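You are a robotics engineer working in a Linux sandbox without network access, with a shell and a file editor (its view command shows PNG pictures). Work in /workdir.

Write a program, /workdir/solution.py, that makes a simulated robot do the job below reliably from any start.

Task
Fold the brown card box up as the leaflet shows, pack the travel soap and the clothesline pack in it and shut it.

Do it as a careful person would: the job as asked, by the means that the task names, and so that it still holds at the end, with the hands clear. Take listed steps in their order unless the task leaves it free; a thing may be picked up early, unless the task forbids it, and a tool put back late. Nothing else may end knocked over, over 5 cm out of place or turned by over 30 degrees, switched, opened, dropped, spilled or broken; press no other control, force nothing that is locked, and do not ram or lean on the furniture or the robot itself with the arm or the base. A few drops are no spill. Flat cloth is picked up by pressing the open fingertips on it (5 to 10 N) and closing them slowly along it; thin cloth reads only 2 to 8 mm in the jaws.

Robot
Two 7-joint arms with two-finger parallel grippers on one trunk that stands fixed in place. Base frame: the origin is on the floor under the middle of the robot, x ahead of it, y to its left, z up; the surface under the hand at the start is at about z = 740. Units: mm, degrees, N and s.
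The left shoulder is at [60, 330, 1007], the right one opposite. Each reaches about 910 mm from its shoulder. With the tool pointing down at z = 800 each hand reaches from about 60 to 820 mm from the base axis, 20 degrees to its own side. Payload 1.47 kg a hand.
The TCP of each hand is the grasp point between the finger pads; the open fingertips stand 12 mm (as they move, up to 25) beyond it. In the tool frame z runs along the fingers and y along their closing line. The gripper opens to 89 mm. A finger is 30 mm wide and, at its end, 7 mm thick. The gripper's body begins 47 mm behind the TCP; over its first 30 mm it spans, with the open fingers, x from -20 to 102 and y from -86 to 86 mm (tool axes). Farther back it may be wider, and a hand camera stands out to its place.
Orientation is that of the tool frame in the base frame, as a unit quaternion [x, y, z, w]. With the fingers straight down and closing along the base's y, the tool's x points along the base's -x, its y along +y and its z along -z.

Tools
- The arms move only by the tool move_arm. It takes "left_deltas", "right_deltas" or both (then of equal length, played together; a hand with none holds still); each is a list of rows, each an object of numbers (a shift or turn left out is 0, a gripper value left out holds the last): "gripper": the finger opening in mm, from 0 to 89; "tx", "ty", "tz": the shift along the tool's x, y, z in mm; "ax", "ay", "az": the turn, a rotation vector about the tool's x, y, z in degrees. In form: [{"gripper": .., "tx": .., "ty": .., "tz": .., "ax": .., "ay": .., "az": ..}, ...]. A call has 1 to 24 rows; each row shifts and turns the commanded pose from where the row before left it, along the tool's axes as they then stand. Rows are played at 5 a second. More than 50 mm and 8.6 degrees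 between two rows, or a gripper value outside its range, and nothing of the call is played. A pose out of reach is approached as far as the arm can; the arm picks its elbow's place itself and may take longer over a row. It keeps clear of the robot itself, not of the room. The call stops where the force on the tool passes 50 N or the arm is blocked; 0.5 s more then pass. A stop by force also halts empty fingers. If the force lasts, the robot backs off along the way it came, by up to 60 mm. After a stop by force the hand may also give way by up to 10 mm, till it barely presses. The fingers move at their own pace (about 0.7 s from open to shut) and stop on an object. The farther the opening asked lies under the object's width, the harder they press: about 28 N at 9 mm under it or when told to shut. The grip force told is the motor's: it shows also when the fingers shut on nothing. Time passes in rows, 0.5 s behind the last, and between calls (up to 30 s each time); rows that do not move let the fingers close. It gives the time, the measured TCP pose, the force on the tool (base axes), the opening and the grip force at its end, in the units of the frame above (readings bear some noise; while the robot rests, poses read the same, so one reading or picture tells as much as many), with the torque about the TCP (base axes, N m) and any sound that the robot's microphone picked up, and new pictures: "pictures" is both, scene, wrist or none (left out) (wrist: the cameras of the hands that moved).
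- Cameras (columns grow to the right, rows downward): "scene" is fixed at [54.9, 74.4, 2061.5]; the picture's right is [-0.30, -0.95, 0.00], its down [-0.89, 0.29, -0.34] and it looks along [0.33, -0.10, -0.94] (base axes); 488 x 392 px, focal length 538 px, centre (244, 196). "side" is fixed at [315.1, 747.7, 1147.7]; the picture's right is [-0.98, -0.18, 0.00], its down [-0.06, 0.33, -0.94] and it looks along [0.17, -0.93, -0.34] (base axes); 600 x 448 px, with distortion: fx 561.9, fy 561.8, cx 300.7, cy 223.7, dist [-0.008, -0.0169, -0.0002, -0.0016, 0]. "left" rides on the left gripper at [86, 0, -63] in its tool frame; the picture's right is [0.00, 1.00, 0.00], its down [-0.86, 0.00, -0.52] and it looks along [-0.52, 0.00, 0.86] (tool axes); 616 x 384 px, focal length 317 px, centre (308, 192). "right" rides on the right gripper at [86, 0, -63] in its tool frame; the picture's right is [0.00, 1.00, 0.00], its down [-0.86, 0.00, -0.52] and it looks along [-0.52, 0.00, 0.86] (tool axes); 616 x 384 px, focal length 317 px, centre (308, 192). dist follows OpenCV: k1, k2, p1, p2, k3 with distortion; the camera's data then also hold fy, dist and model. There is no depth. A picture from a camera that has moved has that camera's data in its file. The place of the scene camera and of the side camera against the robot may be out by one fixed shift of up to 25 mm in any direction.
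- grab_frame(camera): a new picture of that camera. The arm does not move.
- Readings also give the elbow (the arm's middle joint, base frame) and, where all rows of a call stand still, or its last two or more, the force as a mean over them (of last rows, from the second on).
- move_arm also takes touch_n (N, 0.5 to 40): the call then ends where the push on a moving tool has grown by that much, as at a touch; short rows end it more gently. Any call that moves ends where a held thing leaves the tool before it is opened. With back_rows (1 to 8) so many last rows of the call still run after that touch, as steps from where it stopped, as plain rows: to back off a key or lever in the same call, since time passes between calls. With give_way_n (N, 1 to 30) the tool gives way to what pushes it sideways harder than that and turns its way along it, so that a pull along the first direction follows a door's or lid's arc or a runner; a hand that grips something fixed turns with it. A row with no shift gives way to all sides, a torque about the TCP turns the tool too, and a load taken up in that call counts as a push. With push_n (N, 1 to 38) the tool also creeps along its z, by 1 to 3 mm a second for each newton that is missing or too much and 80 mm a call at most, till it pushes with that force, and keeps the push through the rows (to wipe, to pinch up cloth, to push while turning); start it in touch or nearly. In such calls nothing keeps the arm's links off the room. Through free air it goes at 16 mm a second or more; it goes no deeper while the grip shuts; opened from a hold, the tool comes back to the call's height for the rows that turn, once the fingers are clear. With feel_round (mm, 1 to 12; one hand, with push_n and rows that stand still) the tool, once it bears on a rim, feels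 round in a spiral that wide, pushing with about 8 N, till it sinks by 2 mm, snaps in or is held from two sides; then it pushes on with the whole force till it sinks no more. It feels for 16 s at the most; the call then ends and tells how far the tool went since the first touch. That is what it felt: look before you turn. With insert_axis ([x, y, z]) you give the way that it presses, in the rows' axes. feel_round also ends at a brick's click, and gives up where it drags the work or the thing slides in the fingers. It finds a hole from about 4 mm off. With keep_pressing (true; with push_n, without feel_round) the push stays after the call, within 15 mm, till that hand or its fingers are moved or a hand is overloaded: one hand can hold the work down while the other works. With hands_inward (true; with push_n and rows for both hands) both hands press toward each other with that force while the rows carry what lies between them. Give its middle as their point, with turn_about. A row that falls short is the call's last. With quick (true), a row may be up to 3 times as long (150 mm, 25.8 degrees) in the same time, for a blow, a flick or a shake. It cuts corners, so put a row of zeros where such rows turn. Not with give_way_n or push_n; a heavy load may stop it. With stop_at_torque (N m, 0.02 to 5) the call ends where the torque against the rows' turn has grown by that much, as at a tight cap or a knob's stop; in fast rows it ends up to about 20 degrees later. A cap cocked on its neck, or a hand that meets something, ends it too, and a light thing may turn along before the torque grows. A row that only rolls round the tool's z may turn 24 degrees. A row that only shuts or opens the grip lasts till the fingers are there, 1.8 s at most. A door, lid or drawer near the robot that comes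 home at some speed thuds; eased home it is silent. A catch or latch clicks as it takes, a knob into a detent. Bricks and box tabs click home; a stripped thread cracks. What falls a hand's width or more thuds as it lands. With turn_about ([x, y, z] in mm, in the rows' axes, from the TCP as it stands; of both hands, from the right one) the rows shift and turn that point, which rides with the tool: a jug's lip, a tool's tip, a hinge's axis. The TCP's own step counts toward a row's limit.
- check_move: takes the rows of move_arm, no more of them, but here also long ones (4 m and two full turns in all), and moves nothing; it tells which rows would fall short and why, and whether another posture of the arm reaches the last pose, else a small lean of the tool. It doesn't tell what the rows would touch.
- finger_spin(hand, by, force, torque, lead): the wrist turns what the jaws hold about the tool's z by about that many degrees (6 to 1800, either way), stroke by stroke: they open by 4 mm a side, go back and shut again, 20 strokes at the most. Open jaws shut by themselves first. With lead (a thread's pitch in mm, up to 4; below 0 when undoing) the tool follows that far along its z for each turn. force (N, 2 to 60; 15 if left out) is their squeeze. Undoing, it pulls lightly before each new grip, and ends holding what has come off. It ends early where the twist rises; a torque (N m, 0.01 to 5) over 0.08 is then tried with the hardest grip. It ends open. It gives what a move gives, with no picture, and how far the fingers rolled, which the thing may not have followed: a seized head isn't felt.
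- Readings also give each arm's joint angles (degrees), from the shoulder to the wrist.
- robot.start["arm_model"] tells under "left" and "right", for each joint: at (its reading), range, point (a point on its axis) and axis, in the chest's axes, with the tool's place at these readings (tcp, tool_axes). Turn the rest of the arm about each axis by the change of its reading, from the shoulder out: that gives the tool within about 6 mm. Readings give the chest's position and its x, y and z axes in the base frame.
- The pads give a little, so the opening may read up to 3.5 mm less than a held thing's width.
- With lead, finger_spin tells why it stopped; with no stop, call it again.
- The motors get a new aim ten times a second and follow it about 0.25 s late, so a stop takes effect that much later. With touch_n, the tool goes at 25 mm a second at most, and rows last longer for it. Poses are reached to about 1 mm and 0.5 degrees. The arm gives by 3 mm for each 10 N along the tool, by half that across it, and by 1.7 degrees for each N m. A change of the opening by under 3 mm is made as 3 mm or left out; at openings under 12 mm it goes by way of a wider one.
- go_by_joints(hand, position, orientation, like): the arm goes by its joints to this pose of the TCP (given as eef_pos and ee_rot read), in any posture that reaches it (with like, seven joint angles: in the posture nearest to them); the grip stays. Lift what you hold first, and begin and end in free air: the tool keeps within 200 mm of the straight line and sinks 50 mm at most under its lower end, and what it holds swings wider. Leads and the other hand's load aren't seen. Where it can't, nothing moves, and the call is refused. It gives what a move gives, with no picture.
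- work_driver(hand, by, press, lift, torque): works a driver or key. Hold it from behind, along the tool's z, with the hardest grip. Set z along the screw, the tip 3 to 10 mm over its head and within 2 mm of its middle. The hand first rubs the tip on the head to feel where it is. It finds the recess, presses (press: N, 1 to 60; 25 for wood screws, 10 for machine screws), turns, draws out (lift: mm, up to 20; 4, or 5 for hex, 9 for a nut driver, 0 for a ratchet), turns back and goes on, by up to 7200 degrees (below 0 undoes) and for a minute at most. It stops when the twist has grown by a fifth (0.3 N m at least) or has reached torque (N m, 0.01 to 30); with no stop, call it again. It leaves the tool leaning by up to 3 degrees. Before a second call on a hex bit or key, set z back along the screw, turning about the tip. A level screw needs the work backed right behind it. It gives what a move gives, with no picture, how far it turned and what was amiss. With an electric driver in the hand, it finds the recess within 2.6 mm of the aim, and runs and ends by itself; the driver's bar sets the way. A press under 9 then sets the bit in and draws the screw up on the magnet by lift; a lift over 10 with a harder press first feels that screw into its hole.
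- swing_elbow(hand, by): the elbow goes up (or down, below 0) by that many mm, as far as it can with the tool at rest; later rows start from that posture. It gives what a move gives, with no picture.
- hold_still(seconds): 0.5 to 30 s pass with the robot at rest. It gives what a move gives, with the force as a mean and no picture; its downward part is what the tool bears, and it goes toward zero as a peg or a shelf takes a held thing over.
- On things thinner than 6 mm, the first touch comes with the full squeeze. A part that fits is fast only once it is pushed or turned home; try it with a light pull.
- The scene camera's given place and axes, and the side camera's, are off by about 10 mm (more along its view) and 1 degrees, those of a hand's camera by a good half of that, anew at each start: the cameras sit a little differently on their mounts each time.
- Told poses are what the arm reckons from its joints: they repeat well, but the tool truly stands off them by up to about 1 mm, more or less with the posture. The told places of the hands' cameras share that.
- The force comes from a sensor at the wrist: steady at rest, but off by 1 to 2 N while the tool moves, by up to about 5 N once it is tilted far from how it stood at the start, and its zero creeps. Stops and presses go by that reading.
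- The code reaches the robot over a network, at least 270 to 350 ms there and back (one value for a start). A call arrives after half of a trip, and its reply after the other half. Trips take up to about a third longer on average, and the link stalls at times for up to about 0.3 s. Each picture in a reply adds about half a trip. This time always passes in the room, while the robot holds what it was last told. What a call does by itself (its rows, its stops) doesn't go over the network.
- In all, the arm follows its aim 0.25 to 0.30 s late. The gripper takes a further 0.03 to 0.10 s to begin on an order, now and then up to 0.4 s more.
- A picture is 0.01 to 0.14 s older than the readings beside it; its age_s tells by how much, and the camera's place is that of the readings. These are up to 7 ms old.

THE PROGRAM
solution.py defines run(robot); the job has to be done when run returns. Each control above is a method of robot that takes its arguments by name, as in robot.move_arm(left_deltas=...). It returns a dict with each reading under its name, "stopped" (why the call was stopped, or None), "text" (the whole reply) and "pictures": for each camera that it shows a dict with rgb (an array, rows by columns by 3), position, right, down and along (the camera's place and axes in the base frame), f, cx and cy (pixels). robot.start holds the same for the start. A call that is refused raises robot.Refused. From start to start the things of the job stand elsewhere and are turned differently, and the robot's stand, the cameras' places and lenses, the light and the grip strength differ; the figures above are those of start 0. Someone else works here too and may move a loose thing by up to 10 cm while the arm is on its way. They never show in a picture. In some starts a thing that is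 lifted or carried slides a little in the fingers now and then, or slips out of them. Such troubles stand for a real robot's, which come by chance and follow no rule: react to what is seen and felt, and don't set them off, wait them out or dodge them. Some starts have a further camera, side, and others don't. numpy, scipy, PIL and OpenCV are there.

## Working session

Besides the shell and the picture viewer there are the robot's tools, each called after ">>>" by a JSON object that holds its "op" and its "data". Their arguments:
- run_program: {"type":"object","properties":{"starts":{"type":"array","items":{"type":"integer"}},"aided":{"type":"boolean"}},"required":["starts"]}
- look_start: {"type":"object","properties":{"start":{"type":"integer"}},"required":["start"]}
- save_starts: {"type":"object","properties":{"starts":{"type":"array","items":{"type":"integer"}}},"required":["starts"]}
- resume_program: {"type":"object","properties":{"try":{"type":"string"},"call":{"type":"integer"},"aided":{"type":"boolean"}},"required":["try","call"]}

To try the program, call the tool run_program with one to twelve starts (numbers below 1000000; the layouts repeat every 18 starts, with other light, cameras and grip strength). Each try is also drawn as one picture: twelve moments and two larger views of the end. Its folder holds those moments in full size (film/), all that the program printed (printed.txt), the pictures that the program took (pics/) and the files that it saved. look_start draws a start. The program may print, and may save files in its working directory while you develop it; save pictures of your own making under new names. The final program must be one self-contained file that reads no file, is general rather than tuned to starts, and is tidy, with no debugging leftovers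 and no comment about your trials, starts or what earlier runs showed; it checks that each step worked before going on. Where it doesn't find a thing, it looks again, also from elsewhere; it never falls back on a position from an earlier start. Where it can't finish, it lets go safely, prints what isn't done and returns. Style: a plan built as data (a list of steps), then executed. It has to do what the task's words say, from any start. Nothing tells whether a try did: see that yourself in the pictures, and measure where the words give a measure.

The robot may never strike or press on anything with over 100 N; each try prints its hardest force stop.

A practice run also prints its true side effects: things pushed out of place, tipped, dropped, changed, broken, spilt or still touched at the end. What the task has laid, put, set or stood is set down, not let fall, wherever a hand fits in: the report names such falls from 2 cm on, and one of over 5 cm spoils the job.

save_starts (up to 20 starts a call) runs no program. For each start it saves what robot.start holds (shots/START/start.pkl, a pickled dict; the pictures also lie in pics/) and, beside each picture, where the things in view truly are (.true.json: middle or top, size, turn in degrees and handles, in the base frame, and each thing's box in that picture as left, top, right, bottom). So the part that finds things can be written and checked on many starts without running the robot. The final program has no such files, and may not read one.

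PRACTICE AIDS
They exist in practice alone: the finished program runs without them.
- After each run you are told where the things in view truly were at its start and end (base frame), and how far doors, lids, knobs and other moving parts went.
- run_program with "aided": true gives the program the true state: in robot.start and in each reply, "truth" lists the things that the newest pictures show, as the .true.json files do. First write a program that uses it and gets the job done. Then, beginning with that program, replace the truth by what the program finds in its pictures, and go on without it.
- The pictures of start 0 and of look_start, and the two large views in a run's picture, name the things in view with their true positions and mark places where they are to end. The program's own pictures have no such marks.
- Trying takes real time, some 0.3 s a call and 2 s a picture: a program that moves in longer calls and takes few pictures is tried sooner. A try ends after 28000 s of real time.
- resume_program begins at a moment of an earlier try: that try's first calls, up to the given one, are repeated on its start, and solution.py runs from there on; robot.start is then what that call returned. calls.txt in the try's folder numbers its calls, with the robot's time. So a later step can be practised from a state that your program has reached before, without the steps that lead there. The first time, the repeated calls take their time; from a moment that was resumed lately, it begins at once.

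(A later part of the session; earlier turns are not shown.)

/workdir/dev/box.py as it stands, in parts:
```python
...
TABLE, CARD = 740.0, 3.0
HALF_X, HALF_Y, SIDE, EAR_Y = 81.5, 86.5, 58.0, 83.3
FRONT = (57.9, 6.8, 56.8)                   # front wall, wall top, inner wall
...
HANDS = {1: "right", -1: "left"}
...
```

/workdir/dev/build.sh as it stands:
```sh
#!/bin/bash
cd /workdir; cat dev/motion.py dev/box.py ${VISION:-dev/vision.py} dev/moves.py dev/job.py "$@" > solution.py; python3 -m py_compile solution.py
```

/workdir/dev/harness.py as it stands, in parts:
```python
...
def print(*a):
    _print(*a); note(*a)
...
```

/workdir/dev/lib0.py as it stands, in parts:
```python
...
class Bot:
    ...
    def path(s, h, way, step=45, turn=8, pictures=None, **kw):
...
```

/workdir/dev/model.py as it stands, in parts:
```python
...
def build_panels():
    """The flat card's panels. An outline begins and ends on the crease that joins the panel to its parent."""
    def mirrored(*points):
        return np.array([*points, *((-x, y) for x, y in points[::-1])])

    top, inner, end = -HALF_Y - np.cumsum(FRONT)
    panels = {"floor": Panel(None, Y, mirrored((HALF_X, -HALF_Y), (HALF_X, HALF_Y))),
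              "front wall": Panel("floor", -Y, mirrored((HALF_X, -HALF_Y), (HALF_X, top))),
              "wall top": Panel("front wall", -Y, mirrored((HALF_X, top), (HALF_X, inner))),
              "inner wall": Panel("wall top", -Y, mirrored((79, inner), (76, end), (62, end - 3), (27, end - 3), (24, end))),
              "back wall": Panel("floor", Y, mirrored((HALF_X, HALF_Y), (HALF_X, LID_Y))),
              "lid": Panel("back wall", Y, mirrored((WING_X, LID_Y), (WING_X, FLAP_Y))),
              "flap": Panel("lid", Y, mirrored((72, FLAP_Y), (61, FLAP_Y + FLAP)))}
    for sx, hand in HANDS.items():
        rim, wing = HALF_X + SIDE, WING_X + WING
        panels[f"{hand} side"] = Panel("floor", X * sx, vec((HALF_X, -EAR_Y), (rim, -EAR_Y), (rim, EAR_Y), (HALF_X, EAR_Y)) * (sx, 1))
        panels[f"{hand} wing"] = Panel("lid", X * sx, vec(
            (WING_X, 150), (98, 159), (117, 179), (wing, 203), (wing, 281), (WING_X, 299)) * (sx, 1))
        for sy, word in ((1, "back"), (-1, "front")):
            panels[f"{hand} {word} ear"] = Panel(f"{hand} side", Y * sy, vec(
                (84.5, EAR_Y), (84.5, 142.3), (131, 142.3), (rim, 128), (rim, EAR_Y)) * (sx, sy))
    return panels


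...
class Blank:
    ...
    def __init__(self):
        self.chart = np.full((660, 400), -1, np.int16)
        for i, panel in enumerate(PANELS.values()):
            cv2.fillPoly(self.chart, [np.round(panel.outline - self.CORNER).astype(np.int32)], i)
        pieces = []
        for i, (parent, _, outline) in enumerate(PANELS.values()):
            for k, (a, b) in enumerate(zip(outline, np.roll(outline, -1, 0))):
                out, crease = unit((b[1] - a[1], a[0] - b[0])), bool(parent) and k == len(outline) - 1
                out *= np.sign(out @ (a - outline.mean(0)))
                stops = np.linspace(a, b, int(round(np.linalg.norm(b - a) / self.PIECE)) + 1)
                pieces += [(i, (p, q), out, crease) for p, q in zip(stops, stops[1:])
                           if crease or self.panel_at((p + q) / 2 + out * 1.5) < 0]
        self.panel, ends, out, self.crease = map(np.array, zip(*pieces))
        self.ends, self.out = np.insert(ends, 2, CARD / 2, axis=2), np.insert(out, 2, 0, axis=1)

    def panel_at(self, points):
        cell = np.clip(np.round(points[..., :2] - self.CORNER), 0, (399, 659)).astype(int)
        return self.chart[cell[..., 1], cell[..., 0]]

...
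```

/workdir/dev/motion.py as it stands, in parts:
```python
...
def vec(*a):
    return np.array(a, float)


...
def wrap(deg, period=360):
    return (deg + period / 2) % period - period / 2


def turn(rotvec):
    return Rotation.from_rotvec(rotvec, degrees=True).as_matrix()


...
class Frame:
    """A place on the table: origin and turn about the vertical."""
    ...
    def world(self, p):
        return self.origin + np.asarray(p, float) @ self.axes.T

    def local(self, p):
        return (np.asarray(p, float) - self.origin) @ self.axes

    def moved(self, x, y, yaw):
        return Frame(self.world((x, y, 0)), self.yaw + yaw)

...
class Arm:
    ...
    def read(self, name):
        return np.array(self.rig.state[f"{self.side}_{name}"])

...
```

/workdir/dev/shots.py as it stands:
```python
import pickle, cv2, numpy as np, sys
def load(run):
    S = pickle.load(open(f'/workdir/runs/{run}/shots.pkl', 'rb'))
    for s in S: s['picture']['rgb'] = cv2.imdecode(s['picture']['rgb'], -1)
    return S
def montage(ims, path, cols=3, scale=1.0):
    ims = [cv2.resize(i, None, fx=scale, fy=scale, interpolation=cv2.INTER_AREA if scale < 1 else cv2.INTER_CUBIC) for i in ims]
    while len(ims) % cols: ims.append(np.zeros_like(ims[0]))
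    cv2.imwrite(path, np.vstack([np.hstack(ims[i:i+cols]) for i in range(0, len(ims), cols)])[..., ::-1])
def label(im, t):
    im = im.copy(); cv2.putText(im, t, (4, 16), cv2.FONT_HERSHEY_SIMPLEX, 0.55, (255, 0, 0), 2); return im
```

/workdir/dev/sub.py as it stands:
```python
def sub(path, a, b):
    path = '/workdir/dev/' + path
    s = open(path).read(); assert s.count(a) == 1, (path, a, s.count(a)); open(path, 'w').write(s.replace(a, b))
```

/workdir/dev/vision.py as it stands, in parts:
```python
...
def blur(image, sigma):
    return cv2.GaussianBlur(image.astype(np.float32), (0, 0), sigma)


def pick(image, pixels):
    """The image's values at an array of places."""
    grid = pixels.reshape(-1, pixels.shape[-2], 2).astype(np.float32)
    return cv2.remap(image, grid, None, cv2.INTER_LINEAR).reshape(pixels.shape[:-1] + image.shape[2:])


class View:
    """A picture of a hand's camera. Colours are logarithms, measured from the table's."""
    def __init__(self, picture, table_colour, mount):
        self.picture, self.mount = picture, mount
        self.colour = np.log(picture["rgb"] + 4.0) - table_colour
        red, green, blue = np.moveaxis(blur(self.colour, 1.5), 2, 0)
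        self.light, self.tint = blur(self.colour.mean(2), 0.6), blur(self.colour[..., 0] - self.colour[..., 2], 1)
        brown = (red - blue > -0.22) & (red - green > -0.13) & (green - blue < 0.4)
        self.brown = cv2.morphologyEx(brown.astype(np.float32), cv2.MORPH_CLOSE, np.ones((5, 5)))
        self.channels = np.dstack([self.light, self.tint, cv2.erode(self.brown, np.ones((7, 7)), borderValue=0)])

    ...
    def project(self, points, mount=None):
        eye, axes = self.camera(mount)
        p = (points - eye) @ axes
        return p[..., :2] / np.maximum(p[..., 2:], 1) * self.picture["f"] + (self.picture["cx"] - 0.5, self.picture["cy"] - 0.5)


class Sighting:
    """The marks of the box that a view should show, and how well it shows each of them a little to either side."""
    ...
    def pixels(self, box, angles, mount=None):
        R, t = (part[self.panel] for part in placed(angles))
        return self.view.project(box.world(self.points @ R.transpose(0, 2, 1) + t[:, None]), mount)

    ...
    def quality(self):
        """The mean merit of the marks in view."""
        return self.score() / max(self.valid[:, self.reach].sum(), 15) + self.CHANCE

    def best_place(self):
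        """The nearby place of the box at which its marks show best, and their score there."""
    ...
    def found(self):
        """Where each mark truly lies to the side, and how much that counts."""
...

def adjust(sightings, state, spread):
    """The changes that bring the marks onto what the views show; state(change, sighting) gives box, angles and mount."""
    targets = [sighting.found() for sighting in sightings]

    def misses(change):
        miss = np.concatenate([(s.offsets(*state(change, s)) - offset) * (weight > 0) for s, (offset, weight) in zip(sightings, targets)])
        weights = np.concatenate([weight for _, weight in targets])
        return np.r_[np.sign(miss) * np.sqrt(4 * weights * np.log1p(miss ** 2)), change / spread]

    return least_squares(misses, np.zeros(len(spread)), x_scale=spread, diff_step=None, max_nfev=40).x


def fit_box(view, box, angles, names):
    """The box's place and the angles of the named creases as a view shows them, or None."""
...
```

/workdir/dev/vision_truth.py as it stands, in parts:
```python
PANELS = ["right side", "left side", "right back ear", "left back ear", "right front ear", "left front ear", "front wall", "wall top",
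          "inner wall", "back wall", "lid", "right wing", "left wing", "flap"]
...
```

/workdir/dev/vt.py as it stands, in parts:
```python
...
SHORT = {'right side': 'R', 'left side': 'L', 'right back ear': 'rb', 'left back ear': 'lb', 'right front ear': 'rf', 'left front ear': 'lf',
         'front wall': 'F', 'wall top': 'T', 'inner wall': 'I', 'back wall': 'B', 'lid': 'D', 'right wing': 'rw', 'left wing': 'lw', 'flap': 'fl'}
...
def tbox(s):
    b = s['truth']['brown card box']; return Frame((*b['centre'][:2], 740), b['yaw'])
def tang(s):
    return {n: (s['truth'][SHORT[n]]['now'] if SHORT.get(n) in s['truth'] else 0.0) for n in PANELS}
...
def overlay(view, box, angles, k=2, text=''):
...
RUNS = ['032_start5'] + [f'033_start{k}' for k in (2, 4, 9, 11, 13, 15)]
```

View /workdir/view/a.png

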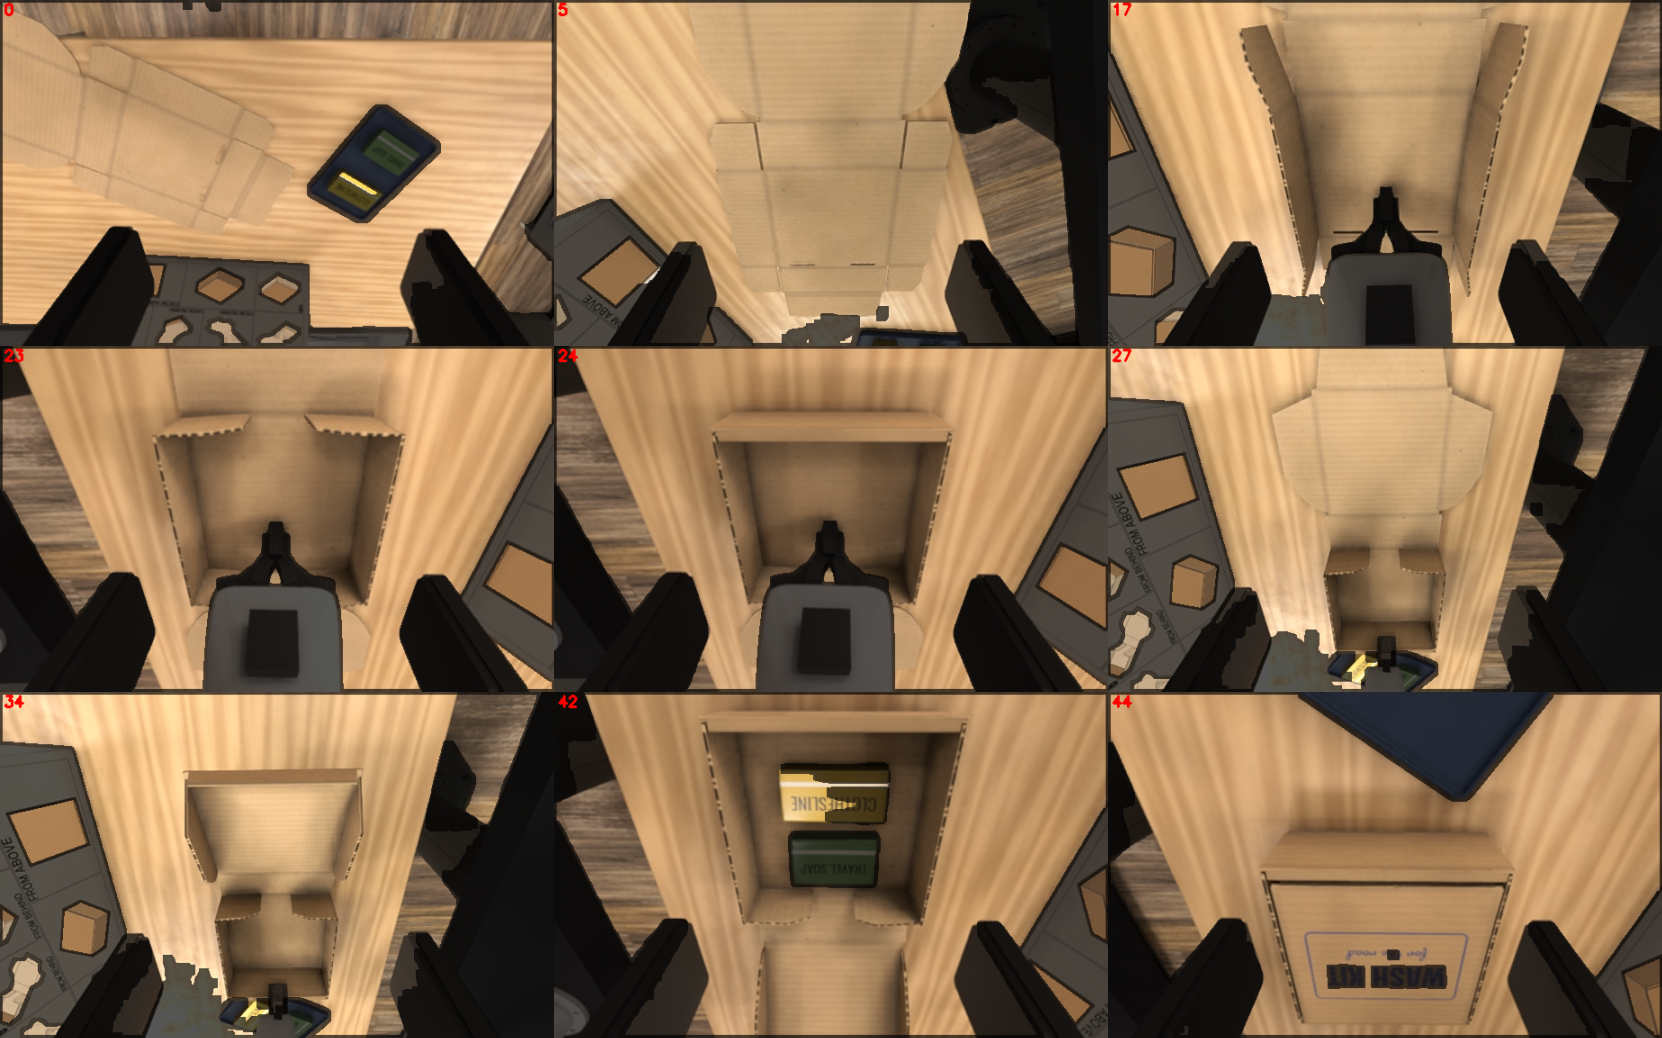

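```bash
cd /workdir && python3 - <<'E'
import sys; sys.path.insert(0,'dev')
from sub import sub
sub('vision.py','''        brown = (red - blue > -0.22) & (red - green > -0.13) & (green - blue < 0.4)
''','''        brown = (red - blue > np.interp(green, [-1.2, -0.6], [-0.07, -0.22])) & (red - green > -0.13) & (green - blue < 0.4)
''')
sub('vision.py','''def adjust(sightings, state, spread):''','''def adjust(sightings, state, spread, slack=1.0):''')
sub('vision.py','''        return np.r_[np.sign(miss) * np.sqrt(4 * weights * np.log1p(miss ** 2)), change / spread]

    return least_squares(misses, np.zeros(len(spread)), x_scale=spread, diff_step=None, max_nfev=40).x
''','''        return np.r_[np.sign(miss) * slack * np.sqrt(4 * weights * np.log1p((miss / slack) ** 2)), change / spread]

    return least_squares(misses, np.zeros(len(spread)), x_scale=spread, max_nfev=30).x
''')
open('dev/vision.py','a').write('''

CELL = 3.0
GROUND = np.dstack(np.meshgrid(np.arange(60, 1000, CELL), np.arange(-780, 560, CELL), TABLE))
FLAT = dict.fromkeys(PANELS, 0.0)


def find_card(views):
    """The flat card's place: its outline is paler than the wood, and its creases tell the likely places apart."""
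    def paleness(view):
        _, tint, brown = np.moveaxis(pick(view.channels, view.project(GROUND)), 2, 0)
        return np.clip(blur(tint * brown, 8) / (blur(brown, 8) + 1e-6) - tint, -0.04, 0.04) * (brown > 0.99)

    top, around, guesses = sum(map(paleness, views)), np.dstack(np.meshgrid(*[np.arange(-130, 131) * CELL] * 2, 0)), []
    for yaw in range(0, 360, 4):
        shape = BLANK.panel_at(around @ turn(Z * yaw)) >= 0
        match = cv2.filter2D(top, -1, blur(shape, 1.5) - blur(shape, 8), borderType=cv2.BORDER_CONSTANT)
        guesses.append((match.max(), Frame(GROUND.reshape(-1, 3)[match.argmax()], yaw)))
    likely = [place for _, place in sorted(guesses, key=lambda guess: -guess[0])[:8]]
    return max(likely, key=lambda place: sum(Sighting(view, place, FLAT, 36).best_place()[1] for view in views))


class Eyes:
    """The two hand cameras, and what is known of how they sit on their mounts."""

    MOUNT_ERROR = vec(4, 4, 4, 0.4, 0.4, 0.4)

    def __init__(self, rig):
        self.rig, self.colours, self.mounts, self.flat = rig, {}, {arm.side: np.zeros(6) for arm in rig.arms}, []

    def take(self, arm):
        picture = self.rig.do("grab_frame", camera=arm.side)["pictures"][arm.side]
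        self.colours.setdefault(arm.side, np.median(np.log(picture["rgb"][:200] + 4.0), axis=(0, 1)))
        return View(picture, self.colours[arm.side], self.mounts[arm.side])

    def calibrate(self, views, box):
        """Measures the flat card's place and the cameras' mounts together, on views from several sides."""
        def state(change, sighting):
            first = 3 if sighting.view.mount is self.mounts["left"] else 9
            return box.moved(*change[:3]), FLAT, sighting.view.mount + change[first:first + 6]

        places = [box] * len(views)
        for _ in range(2):
            places = [Sighting(view, place, FLAT, 36).best_place()[0] for view, place in zip(views, places)]
        for reach, slack in ((4, 10), (5, 2), (3, 1)):
            sightings = [Sighting(view, place, FLAT, reach) for view, place in zip(views, places)]
            change = adjust(sightings, state, np.r_[30, 30, 10, self.MOUNT_ERROR, self.MOUNT_ERROR], slack)
            box = box.moved(*change[:3])
            self.mounts["left"] += change[3:9]
            self.mounts["right"] += change[9:]
            places = [box] * len(views)
        return box
''')
E
cat >> dev/vt.py <<'E'
class FakeRig:
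    class A:
        def __init__(s, side): s.side = side
    def __init__(s, S): s.arms = [s.A('left'), s.A('right')]; s.S = S; s.i = 0
    def do(s, call, camera): return {'pictures': {camera: s.S[s.i]['picture']}}
def eyes_of(S):
    rig = FakeRig(S); eyes = Eyes(rig); V = []
    for rig.i, s in enumerate(S): V.append(eyes.take(rig.A(s['side'])))
    return eyes, V
def err(b, s):
    t = tbox(s); return np.r_[t.local(b.origin)[:2], wrap(b.yaw - t.yaw)]
def slide_idx(S): return [i for i, s in enumerate(S) if s['step'].startswith('slide')]
E
cat > /tmp/b.py <<'E'
exec(open('/workdir/dev/vt.py').read())
np.set_printoptions(precision=2)
for run in RUNS:
    S = load(run); eyes, V = eyes_of(S)
    t=time.time(); b = find_card(V[:4]); b2 = find_card(V[4:6]); t1=time.time()
    print(run, 'find', err(b, S[3]), err(b2, S[5]), f'{t1-t:.1f}s')
    b = eyes.calibrate(V[:6], b); t2=time.time()
    print('   cal1', err(b, S[5]), eyes.mounts['left'], eyes.mounts['right'], f'{t2-t1:.1f}s', np.array([Sighting(v,b,FLAT,2).quality() for v in V[:6]]))
    idx = slide_idx(S)[-6:]
    b = eyes.calibrate([V[i] for i in idx], find_card([V[i] for i in idx[:2]]))
    print('   cal2', err(b, S[idx[-1]]), eyes.mounts['left'], eyes.mounts['right'], np.array([Sighting(V[i],b,FLAT,2).quality() for i in idx]))
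E
python3 /tmp/b.py
```

```text
032_start5 find [1.74 3.74 1.  ] [-4.14  4.88  1.  ] 3.0s
   cal1 [-1.26  1.42 -0.01] [-2.99  4.68 -1.15  0.25 -0.14 -0.35] [-2.04  7.71 -6.87  0.04  0.34 -0.51] 1.7s [0.73 0.71 0.75 0.69 0.7  0.71]
   cal2 [-0.97  0.28  0.21] [-3.86  3.15 -1.12  0.13 -0.06 -0.27] [-2.3   7.26 -6.81 -0.03  0.43 -0.46] [0.7  0.69 0.75 0.71 0.72 0.68]
033_start2 find [-1.06 -3.98  3.  ] [-1.06 -3.98 -1.  ] 2.8s
   cal1 [ 0.32 -0.86 -0.15] [-3.68  0.22 -7.3  -0.55 -0.26  0.24] [-1.97 -3.54 -8.26 -0.15 -0.64  0.94] 1.5s [0.7  0.69 0.73 0.68 0.69 0.69]
   cal2 [ 0.61 -0.07 -0.59] [-3.13  2.38 -8.02 -0.27 -0.39  0.22] [-2.3  -3.06 -7.82 -0.06 -0.63  0.85] [0.71 0.69 0.73 0.69 0.74 0.7 ]
033_start4 find [-3.42  1.16 -1.  ] [ 2.95 12.18 -1.  ] 2.6s
   cal1 [-0.53 -1.56  0.32] [ 6.87 -4.86 -1.86  0.28  0.01  0.8 ] [-3.43  0.89  4.46  0.3   0.45 -0.25] 1.7s [0.78 0.74 0.74 0.72 0.72 0.7 ]
   cal2 [-0.31 -1.65  0.2 ] [ 7.39 -6.86 -1.04  0.1  -0.07  0.82] [-2.65  0.36  3.72  0.22  0.27 -0.14] [0.72 0.7  0.76 0.71 0.75 0.71]
033_start9 find [6.31 0.39 2.  ] [ 0.75 -1.85  2.  ] 2.7s
   cal1 [ 0.15 -0.06 -0.25] [-3.6   0.5   0.55 -0.58 -0.04  0.39] [-2.78 -5.34  2.86 -0.42  0.24  0.06] 1.5s [0.73 0.67 0.75 0.68 0.71 0.66]
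   cal2 [ 0.2  -0.99 -0.17] [-2.49 -0.24  0.2  -0.61 -0.21  0.42] [-2.57 -5.33  2.96 -0.41  0.19  0.07] [0.71 0.65 0.75 0.67 0.74 0.69]
033_start11 find [5.07 5.13 1.  ] [ 6.87 -1.34  1.  ] 2.8s
   cal1 [1.23 0.15 0.24] [-2.75  0.15 -1.04 -0.57  0.9   0.63] [ 4.57  0.1  11.99 -0.03 -0.42  0.27] 1.6s [0.72 0.71 0.72 0.71 0.72 0.71]
   cal2 [-0.7   0.34  0.38] [-1.57  0.49 -1.13 -0.53  0.86  0.35] [ 2.01 -2.1  11.78 -0.14 -0.17  0.13] [0.72 0.69 0.75 0.71 0.75 0.69]
033_start13 find [ 0.44 -0.9   2.  ] [-0.94 -4.91  2.  ] 2.7s
   cal1 [-1.07 -1.6   0.63] [ 0.09  5.63 10.8  -0.08 -0.06 -0.69] [ 0.98  1.23  3.11  0.74 -0.29  0.19] 1.6s [0.71 0.64 0.67 0.67 0.67 0.66]
   cal2 [-0.54 -1.26  0.53] [-1.27  6.16 10.69 -0.02  0.08 -0.63] [ 1.08 -0.11  2.85  0.54 -0.24  0.25] [0.69 0.67 0.72 0.68 0.73 0.69]
033_start15 find [-1.  3.  0.] [ 2. -0.  0.] 2.6s
   cal1 [-2.04 -1.06  0.11] [ 2.06  2.07  2.99 -0.23 -0.27 -0.18] [-1.92 -1.24 10.58 -0.26  0.18 -0.19] 1.6s [0.79 0.74 0.79 0.76 0.75 0.72]
   cal2 [-0.75 -1.75  0.36] [ 0.76  1.83  3.27 -0.19 -0.16 -0.14] [-0.63 -1.77 10.66 -0.32  0.04 -0.3 ] [0.74 0.7  0.78 0.7  0.77 0.7 ]
```

```bash
cd /workdir && cat > /tmp/b.py <<'E'
exec(open('/workdir/dev/vt.py').read())
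np.set_printoptions(precision=2)
acc={}; tops=[]
for run in RUNS:
    S = load(run); eyes, V = eyes_of(S)
    if run==RUNS[0]: print(S[8]['truth']['brown card box'])
    b = eyes.calibrate(V[:6], find_card(V[:4]))
    idx = slide_idx(S)[-6:]
    b = eyes.calibrate([V[i] for i in idx], find_card([V[i] for i in idx[:2]]))
    g = np.dstack(np.meshgrid(np.arange(-160,160,.5), np.arange(-230,380,.5), 3.))
    for i in idx+[idx[-1]+1]:
        v=V[i]; s=Sighting(v,b,FLAT,6); off,w=s.found()
        px=s.pixels(b,FLAT); scale=np.sum((px[:,2]-s.middle)*s.across,1)
        for k in range(len(off)):
            if s.valid[k,6]:
                key=(s.panel[k], *np.round(s.points[k,:2,:2].mean(0)), s.kind[k])
                acc.setdefault(key,[]).append((off[k]/scale[k] if w[k]>0 else np.nan, s.merit[k,4:9].max()+.4))
        ch=pick(v.channels, v.project(b.world(g))); 
        wgt=(ch[...,2]>.99)*1.0
        hp=ch[...,0]-blur(ch[...,0]*wgt,20)/(blur(wgt,20)+1e-6)
        tops.append((hp*wgt,wgt, (ch[...,1]-blur(ch[...,1]*wgt,30)/(blur(wgt,30)+1e-6))*wgt))
names=list(PANELS)
for key in sorted(acc):
    a=np.array(acc[key]); 
    if key[1]>=0 and len(a)>5: print(f"{names[key[0]]:16s} ({key[1]:.0f},{key[2]:.0f}) kind {key[3]} n={len(a)} off {np.nanmedian(a[:,0]):+.1f} sd {np.nanstd(a[:,0]):.1f} merit {a[:,1].mean():.2f}")
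W=sum(t[1] for t in tops)+1e-6
im=np.clip(128+900*sum(t[0] for t in tops)/W,0,255).astype(np.uint8)
im2=np.clip(128+1500*sum(t[2] for t in tops)/W,0,255).astype(np.uint8)
im=np.dstack([im]*3); im2=np.dstack([im2]*3)
for p in PANELS.values():
    cv2.polylines(im2,[np.round((p.outline-(-160,-230))*2*16).astype(np.int32)],True,(0,0,255),1,cv2.LINE_AA,4)
cv2.imwrite('/workdir/view/a.png',np.hstack([im,im2]))
E
python3 /tmp/b.py 2>&1 | grep -v Warn
```

```text
{'name': 'brown card box', 'centre': [440.0, -148.0, 742.0], 'size': [163.0, 173.0, 3.0], 'yaw': -178.0, 'tilt': 0, 'foot_top_z': [740.0, 743.0]}
front wall       (14,-86) kind 0 n=49 off -0.3 sd 0.3 merit 0.86
front wall       (41,-86) kind 0 n=49 off +6.0 sd 3.2 merit 0.43
front wall       (68,-86) kind 0 n=49 off +5.4 sd 3.0 merit 0.73
front wall       (83,-130) kind 0 n=35 off +1.1 sd 0.5 merit 0.95
front wall       (83,-101) kind 0 n=38 off +0.9 sd 0.6 merit 0.96
wall top         (14,-144) kind 0 n=30 off +0.4 sd 1.2 merit 0.75
wall top         (41,-144) kind 0 n=34 off +0.7 sd 1.5 merit 0.76
wall top         (68,-144) kind 0 n=35 off +0.0 sd 1.3 merit 0.69
inner wall       (12,-208) kind 2 n=28 off -0.1 sd 1.1 merit 0.54
inner wall       (13,-151) kind 0 n=29 off +4.6 sd 1.9 merit 0.63
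inner wall       (40,-151) kind 0 n=33 off -0.5 sd 2.5 merit 0.69
inner wall       (44,-211) kind 2 n=28 off -0.3 sd 1.0 merit 0.61
inner wall       (66,-151) kind 0 n=35 off -0.7 sd 2.6 merit 0.69
inner wall       (69,-210) kind 2 n=28 off -1.6 sd 1.3 merit 0.60
inner wall       (77,-194) kind 2 n=28 off +1.2 sd 1.3 merit 0.59
inner wall       (78,-165) kind 2 n=32 off +0.6 sd 1.3 merit 0.61
back wall        (14,86) kind 0 n=49 off +0.4 sd 0.3 merit 0.82
back wall        (41,86) kind 0 n=49 off -0.2 sd 0.4 merit 0.82
back wall        (68,86) kind 0 n=49 off +0.4 sd 0.4 merit 0.81
back wall        (83,101) kind 0 n=49 off +0.3 sd 0.8 merit 0.98
back wall        (83,130) kind 0 n=44 off +0.4 sd 0.6 merit 0.97
lid              (13,145) kind 0 n=49 off -0.4 sd 0.5 merit 0.85
lid              (38,145) kind 0 n=49 off +0.0 sd 0.6 merit 0.83
lid              (64,145) kind 0 n=45 off -0.8 sd 0.6 merit 0.80
flap             (-0,308) kind 0 n=24 off +0.3 sd 0.7 merit 0.83
flap             (15,356) kind 2 n=21 off +2.9 sd 1.2 merit 0.43
flap             (29,308) kind 0 n=24 off +0.4 sd 0.7 merit 0.84
flap             (46,356) kind 2 n=21 off +2.8 sd 1.1 merit 0.40
flap             (58,308) kind 0 n=24 off -0.3 sd 0.6 merit 0.83
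flap             (64,344) kind 2 n=21 off +2.3 sd 1.8 merit 0.38
flap             (69,320) kind 2 n=21 off +1.4 sd 1.7 merit 0.43
right side       (82,-69) kind 0 n=49 off -0.3 sd 0.4 merit 0.79
right side       (82,-42) kind 0 n=49 off -0.2 sd 0.3 merit 0.84
right side       (82,-14) kind 0 n=49 off +0.6 sd 0.3 merit 0.85
right side       (82,14) kind 0 n=49 off +0.5 sd 0.3 merit 0.83
right side       (82,42) kind 0 n=49 off +0.1 sd 0.3 merit 0.85
right side       (82,69) kind 0 n=49 off +0.1 sd 0.3 merit 0.83
right side       (140,-69) kind 2 n=35 off +0.6 sd 0.8 merit 0.57
right side       (140,-42) kind 2 n=35 off +0.8 sd 0.9 merit 0.53
right side       (140,-14) kind 2 n=35 off +1.0 sd 0.8 merit 0.56
right side       (140,14) kind 2 n=35 off +1.3 sd 1.2 merit 0.50
right side       (140,42) kind 2 n=35 off +1.7 sd 1.0 merit 0.52
right side       (140,69) kind 2 n=35 off +1.3 sd 0.9 merit 0.49
right wing       (77,165) kind 0 n=42 off -0.2 sd 0.3 merit 0.83
right wing       (77,195) kind 0 n=42 off +0.3 sd 0.4 merit 0.83
right wing       (77,224) kind 0 n=35 off +0.4 sd 0.3 merit 0.84
right wing       (77,254) kind 0 n=28 off +0.7 sd 0.3 merit 0.83
right wing       (77,284) kind 0 n=27 off +0.1 sd 0.4 merit 0.85
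right wing       (88,154) kind 2 n=42 off +3.4 sd 2.9 merit 0.39
right wing       (89,294) kind 2 n=27 off +2.2 sd 1.4 merit 0.40
right wing       (108,169) kind 2 n=42 off +0.2 sd 1.9 merit 0.53
right wing       (114,286) kind 2 n=22 off +1.8 sd 1.2 merit 0.46
right wing       (122,191) kind 2 n=35 off -0.9 sd 1.2 merit 0.58
right wing       (126,216) kind 2 n=35 off +1.0 sd 0.9 merit 0.56
right wing       (126,242) kind 2 n=27 off +1.3 sd 1.0 merit 0.51
right wing       (126,268) kind 2 n=21 off +1.1 sd 0.7 merit 0.53
right back ear   (83,98) kind 0 n=49 off -0.3 sd 0.8 merit 0.98
right back ear   (83,128) kind 0 n=46 off -0.4 sd 0.6 merit 0.98
right back ear   (96,142) kind 2 n=43 off +4.5 sd 2.1 merit 0.27
right back ear   (98,83) kind 0 n=48 off +0.2 sd 0.4 merit 0.83
right back ear   (119,142) kind 2 n=35 off +2.3 sd 1.8 merit 0.40
right back ear   (126,83) kind 0 n=35 off -0.2 sd 0.6 merit 0.84
right back ear   (135,135) kind 2 n=34 off -2.3 sd 1.2 merit 0.49
right back ear   (140,94) kind 2 n=35 off -0.5 sd 1.1 merit 0.54
right back ear   (140,117) kind 2 n=34 off -1.1 sd 1.0 merit 0.49
right front ear  (83,-128) kind 0 n=35 off -1.1 sd 0.5 merit 0.96
right front ear  (83,-98) kind 0 n=41 off -0.9 sd 0.7 merit 0.96
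right front ear  (96,-142) kind 2 n=35 off +1.8 sd 1.5 merit 0.56
right front ear  (98,-83) kind 0 n=45 off +1.3 sd 1.0 merit 0.76
right front ear  (119,-142) kind 2 n=28 off +1.1 sd 1.2 merit 0.60
right front ear  (126,-83) kind 0 n=35 off +0.0 sd 0.7 merit 0.82
right front ear  (135,-135) kind 2 n=28 off -3.1 sd 0.9 merit 0.62
right front ear  (140,-117) kind 2 n=29 off -1.7 sd 0.6 merit 0.61
right front ear  (140,-94) kind 2 n=34 off -1.0 sd 0.9 merit 0.59
```

View /workdir/view/a.png

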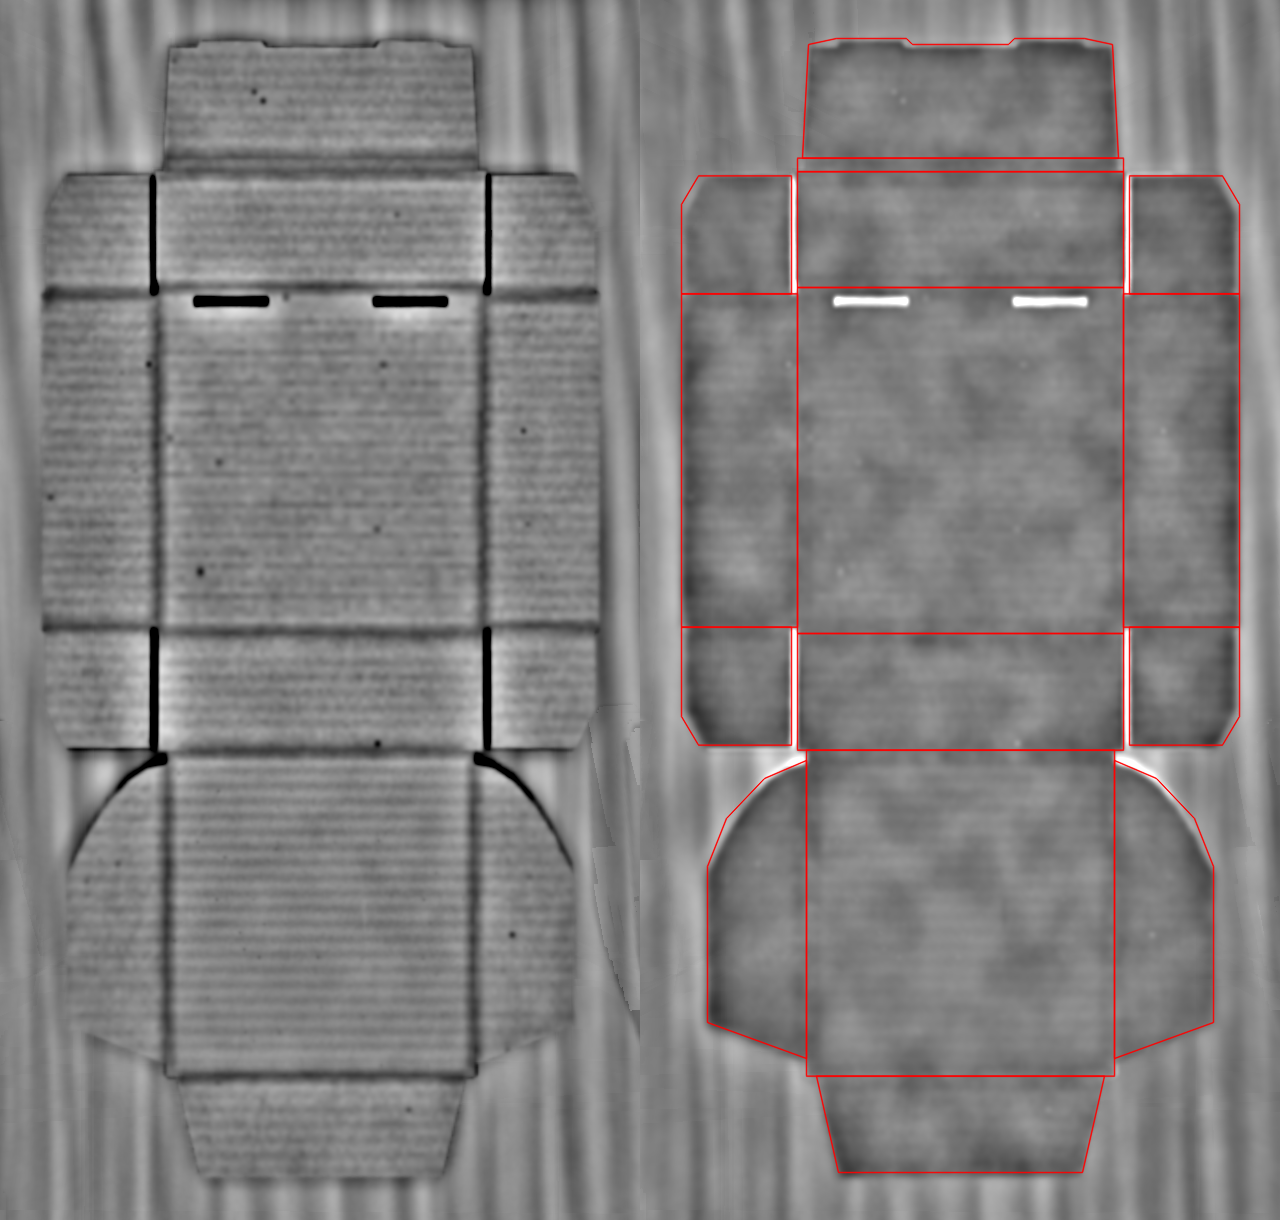

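```bash
cd /workdir && python3 - <<'E'
import sys; sys.path.insert(0,'dev')
from sub import sub
sub('model.py','(84.5, 142.3), (131, 142.3), (rim, 128), (rim, EAR_Y))','(84.5, 143), (126, 143), (137.5, 128), (rim, EAR_Y))')
sub('model.py','''        pieces = []
''','''        pieces = [(0, ((26 * sx, SLOT_Y), (63 * sx, SLOT_Y)), (0, -1), True) for sx in HANDS]
''')
sub('box.py','HALF_X, HALF_Y, SIDE, EAR_Y = 81.5, 86.5, 58.0, 83.3','HALF_X, HALF_Y, SIDE, EAR_Y, SLOT_Y = 81.5, 86.5, 58.0, 83.3, -79.7')
E
cat >> dev/vt.py <<'E'
def calibrated(run):
    S = load(run); eyes, V = eyes_of(S)
    eyes.calibrate(V[:6], find_card(V[:4]))
    idx = slide_idx(S)[-6:]
    eyes.calibrate([V[i] for i in idx], find_card([V[i] for i in idx[:2]]))
    return S, eyes, V, idx[-1] + 1
def names_of(S, i):
    s = S[i]; t = s['step']
    if t.startswith('hold'): return []
    if t.endswith('side up'): return [t[9:-3]]
    if t.endswith('ear in'): return [t[9:-3], t.split()[2] + ' side']
    if t.startswith('press the inner'): return ['front wall']
    if t.startswith('roll'): return ['front wall', 'wall top']
    if 'back wall' in t: return ['back wall']
    if t.startswith("fold the lid's"): return [t[15:]]
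    if t.startswith('pack'): return ['back wall'] if s['side'] == 'right' else None
    if t.startswith('shut'): return ['lid', 'back wall'] if s['angles']['lid'] > 60 else ['back wall']
E
cat > /tmp/c.py <<'E'
exec(open('/workdir/dev/vt.py').read())
from multiprocessing import Pool
cv2.setNumThreads(1)
def one(run):
    S, eyes, V, first = calibrated(run); out=[]; ims=[]
    for i in range(first, len(S)):
        names = names_of(S, i)
        if names is None: continue
        s=S[i]; t=time.time(); a0=dict(FLAT, **s['angles'])
        r = fit_box(V[i], Frame(*s['box']), a0, names); ta=tang(s)
        if r is None:
            out.append(f"{i:2d} {s['step'][:28]:28s} NONE q(truth)={Sighting(V[i],tbox(s),ta,2).quality():.2f}"); ims.append(overlay(V[i],tbox(s),ta,1,f'{run} {i} truth')); continue
        b,a=r
        out.append(f"{i:2d} {s['step'][:28]:28s} {s['side'][0]} {err(b,s)} q={Sighting(V[i],b,a,2).quality():.2f} "+' '.join(f"{SHORT[n]} {a[n]:.1f}/{ta[n]:.0f}" for n in names)+f" {time.time()-t:.1f}s")
    return run,out,ims
with Pool(7) as p: R=p.map(one, sys.argv[1:] or RUNS)
ims=[]
for run,out,im in R:
    print(run); print('\n'.join(out)); ims+=im
if ims: montage(ims[:12],'/workdir/view/a.png',3,1)
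E
nproc; OMP_NUM_THREADS=1 python3 /tmp/c.py 033_start2 033_start13 033_start9 2>&1 | grep -v Warn
```

```text
2
033_start2
14 hold the floor down with the l [-0.4  0.1 -0.6] q=0.73  0.2s
15 hold the floor down with the r [ 1.4 -0.4 -0.7] q=0.71  0.1s
16 fold the right side up       r [ 1.3  0.1 -0.4] q=0.65 R -20.2/88 0.4s
17 fold the left side up        r [ 1.   0.2 -0.6] q=0.67 L 86.3/86 0.5s
18 fold the left back ear in    r [ 1.  -0.  -0.7] q=0.72 lb 87.4/87 L 83.9/84 0.7s
19 fold the right back ear in   r [ 1.  -0.7 -0.3] q=0.77 rb 86.4/87 R 86.0/86 0.6s
20 hold the floor down with the r [ 1.7 -0.9  0.1] q=0.72  0.1s
21 hold the floor down with the l [ 0.2 -0.8 -0.1] q=0.67  0.1s
22 fold the left front ear in   l [ 0.6  0.3 -0.1] q=0.71 lf 86.9/86 L 83.9/84 0.6s
23 fold the right front ear in  l [ 0.6  0.3 -0.1] q=0.77 rf 87.7/87 R 84.5/84 0.7s
24 press the inner wall's tabs  l [ 0.4 -3.3 -0. ] q=0.72 F 92.6/90 0.5s
25 fold the back wall up        l [ 0.2 -0.1  0.1] q=0.77 B -0.1/-0 0.9s
26 fold the back wall up        r [ 1.4 -2.   0.2] q=0.58 B 24.0/26 0.9s
27 fold the back wall up        r [ 1.8 -1.2  0.1] q=0.64 B 0.7/3 0.9s
28 hold the lid down with the l l [-0.7  0.  -0.4] q=0.66  0.3s
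29 hold the lid down with the l r [ 1.2  5.9 -0.3] q=0.61  0.3s
30 fold the lid's right wing    r [ 1.3  4.9 -0.3] q=0.63 rw 98.2/92 0.4s
31 fold the lid's left wing     r [0.6 4.5 0.8] q=0.63 lw 101.1/95 0.5s
32 fold the lid's flap          NONE q(truth)=0.51
33 raise the back wall and the  l [-0.1  0.4 -0.1] q=0.82 B 2.3/3 0.9s
34 raise the back wall and the  r [ 1.5 -3.2  0.6] q=0.62 B 24.5/27 0.8s
39 pack the travel soap         r [ 0.8 -0.9 -0.1] q=0.72 B 26.4/27 0.8s
43 pack the clothesline pack    r [ 1.2 -1.6 -0.1] q=0.72 B 26.1/27 0.8s
45 shut the lid                 l [ 0.2  0.1 -0.3] q=0.81 B 26.3/27 0.9s
46 shut the lid                 l [ 0.3 -0.4 -0.3] q=0.74 D 93.0/92 B 88.5/88 1.3s
033_start13
14 hold the floor down with the l [ 0.2 -1.2  0.5] q=0.70  0.2s
15 hold the floor down with the r [-1.5 -1.3  0.5] q=0.67  0.2s
16 fold the right side up       r [-2.3 -0.6  0.6] q=0.66 R 85.6/87 0.4s
17 fold the left side up        r [-0.9 -0.9  0.4] q=0.67 L 87.0/87 0.3s
18 fold the left back ear in    r [-1.3 -1.3  0.2] q=0.74 lb 85.5/86 L 85.0/86 0.6s
19 fold the right back ear in   r [-0.7 -1.4  0.6] q=0.76 rb 87.7/88 R 84.0/84 0.6s
20 hold the floor down with the r [-1.9 -0.7  0.6] q=0.69  0.2s
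21 hold the floor down with the l [ 0.3 -0.8  0.7] q=0.68  0.2s
22 fold the left front ear in   l [ 0.1 -1.1  0.7] q=0.70 lf 89.1/86 L 84.6/85 0.7s
23 fold the right front ear in  l [-1.1 -0.3  0.8] q=0.71 rf 88.6/86 R 85.4/86 0.9s
24 press the inner wall's tabs  l [ 0.4 -1.4  0.9] q=0.59 F 90.4/90 0.5s
25 fold the back wall up        l [ 0.2 -0.3  1. ] q=0.69 B 0.1/-0 0.9s
26 fold the back wall up        r [-0.2 -1.8  0.5] q=0.63 B 24.4/26 0.8s
27 fold the back wall up        r [-0.1 -1.2  0.6] q=0.67 B 1.2/3 0.8s
28 hold the lid down with the l l [ 0.8 -1.1  0.2] q=0.66  0.3s
29 hold the lid down with the l NONE q(truth)=0.38
30 fold the lid's right wing    NONE q(truth)=0.36
31 fold the lid's left wing     r [-1.3  5.2  0.5] q=0.66 lw 99.9/94 0.3s
32 fold the lid's flap          r [1.3 9.1 1.2] q=0.56 fl 127.1/62 0.5s
33 raise the back wall and the  l [ 0.6 -0.9  0.4] q=0.72 B 2.5/3 0.6s
34 raise the back wall and the  r [ 0.2 -1.4  0.4] q=0.70 B 25.4/26 0.5s
37 pack the travel soap         r [-0.1 -0.9  0.4] q=0.74 B 25.5/26 0.5s
41 pack the clothesline pack    r [-0.9 -1.3  0.5] q=0.72 B 25.5/26 0.5s
43 shut the lid                 l [ 0.3 -1.2  0.5] q=0.71 B 25.1/26 0.6s
44 shut the lid                 l [ 0.3 -0.6  0.2] q=0.67 D 84.4/92 B 93.0/88 0.8s
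033_start9
14 hold the floor down with the l [-0.1 -0.6 -0.2] q=0.72  0.1s
15 hold the floor down with the r [ 0.2 -0.9 -0.3] q=0.70  0.1s
16 fold the right side up       r [-0.4 -1.4 -0.2] q=0.63 R -16.3/87 0.5s
17 fold the left side up        r [ 0.1 -0.3 -0.1] q=0.70 L 87.3/88 0.4s
18 fold the left back ear in    r [ 1.3 -1.   0. ] q=0.77 lb 85.0/85 L 84.7/85 0.8s
19 fold the right back ear in   r [ 0.7 -1.4 -0.3] q=0.78 rb 88.3/88 R 84.2/84 0.6s
20 hold the floor down with the r [ 0.8 -0.6 -0.3] q=0.69  0.1s
21 hold the floor down with the l [ 0.1 -1.4 -0.4] q=0.67  0.2s
22 fold the left front ear in   l [-0.2 -0.7 -0.3] q=0.73 lf 88.4/86 L 85.0/85 0.7s
23 fold the right front ear in  l [-0.1 -0.3 -0.3] q=0.76 rf 87.2/86 R 84.4/84 0.8s
24 press the inner wall's tabs  l [ 0.6 -1.6 -0. ] q=0.65 F 90.6/90 0.5s
25 fold the back wall up        l [-0.1 -0.4  0.2] q=0.71 B -0.0/-0 0.9s
26 fold the back wall up        r [ 1.3 -3.   0.7] q=0.62 B 105.7/26 0.7s
27 fold the back wall up        r [ 0.7 -1.7  0.1] q=0.64 B 0.7/3 0.6s
28 hold the lid down with the l l [-1.6 -0.9 -0.5] q=0.70  0.2s
29 hold the lid down with the l NONE q(truth)=0.38
30 fold the lid's right wing    NONE q(truth)=0.37
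31 fold the lid's left wing     r [-3.2  4.1 -0.2] q=0.60 lw 99.6/94 0.3s
32 fold the lid's flap          NONE q(truth)=0.49
33 raise the back wall and the  l [ 0.5 -0.1  0. ] q=0.80 B 2.3/3 0.5s
34 raise the back wall and the  r [ 0.3 -3.7  0. ] q=0.73 B 115.5/28 0.5s
37 pack the travel soap         r [ 0.5 -2.1 -0. ] q=0.71 B 27.4/28 0.4s
41 pack the clothesline pack    r [ 0.1 -1.9 -0.1] q=0.73 B 27.3/28 0.5s
43 shut the lid                 l [-0.6 -0.6 -0.3] q=0.78 B 26.7/28 0.6s
44 shut the lid                 l [ 0.6 -0.6 -0.4] q=0.71 D 100.4/92 B 82.1/88 0.9s
```

```bash
cd /workdir && cat > /tmp/d.py <<'E'
exec(open('/workdir/dev/vt.py').read())
import pickle, os
def cal(run):
    f=f'/tmp/cal_{run}.pkl'; S=load(run); eyes,V=eyes_of(S)
    if not os.path.exists(f):
        _,e,_,_=calibrated(run); pickle.dump(e.mounts,open(f,'wb'))
    for k,m in pickle.load(open(f,'rb')).items(): eyes.mounts[k][:]=m
    return S,eyes,V,slide_idx(S)[-1]+1
E
tail -n +2 /tmp/d.py >> dev/vt.py; cat > /tmp/d.py <<'E'
exec(open('/workdir/dev/vt.py').read())
ims=[]
for run,idx in (('033_start2',(16,32)),('033_start9',(26,)),('033_start13',(29,31,32))):
    S,eyes,V,first=cal(run)
    for i in idx:
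        a=tang(S[i]); 
        if i>=29: a['back wall']=0
        print(S[i]['truth']['brown card box'], {k:v for k,v in tang(S[i]).items()})
        ims.append(overlay(V[i],tbox(S[i]),a,1.4,f'{run} {i}'))
montage(ims,'/workdir/view/a.png',2,1)
E
python3 /tmp/d.py 2>&1 | tail -3
```

```text
{'name': 'brown card box', 'centre': [496.0, -21.0, 746.0], 'size': [163.0, 173.0, 3.0], 'yaw': -180.0, 'tilt': 3, 'foot_top_z': [740.0, 752.0]} {'floor': 0.0, 'front wall': 89.5, 'wall top': 89.2, 'inner wall': 90.1, 'back wall': 3.0, 'lid': 0.0, 'flap': 1.3, 'right side': 89.3, 'right wing': 0.1, 'right back ear': 88.2, 'right front ear': 89.6, 'left side': 89.9, 'left wing': 0.1, 'left back ear': 85.6, 'left front ear': 89.6}
{'name': 'brown card box', 'centre': [496.0, -21.0, 746.0], 'size': [163.0, 173.0, 3.0], 'yaw': -180.0, 'tilt': 3, 'foot_top_z': [740.0, 752.0]} {'floor': 0.0, 'front wall': 89.5, 'wall top': 89.1, 'inner wall': 90.1, 'back wall': 3.0, 'lid': 0.0, 'flap': 1.3, 'right side': 89.2, 'right wing': 93.1, 'right back ear': 88.1, 'right front ear': 89.6, 'left side': 89.9, 'left wing': 93.8, 'left back ear': 85.5, 'left front ear': 89.6}
{'name': 'brown card box', 'centre': [496.0, -21.0, 746.0], 'size': [163.0, 173.0, 3.0], 'yaw': -180.0, 'tilt': 3, 'foot_top_z': [740.0, 752.0]} {'floor': 0.0, 'front wall': 89.5, 'wall top': 89.1, 'inner wall': 90.2, 'back wall': 3.0, 'lid': 0.0, 'flap': 62.4, 'right side': 89.2, 'right wing': 93.1, 'right back ear': 88.1, 'right front ear': 89.6, 'left side': 89.9, 'left wing': 93.8, 'left back ear': 85.5, 'left front ear': 89.6}
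```

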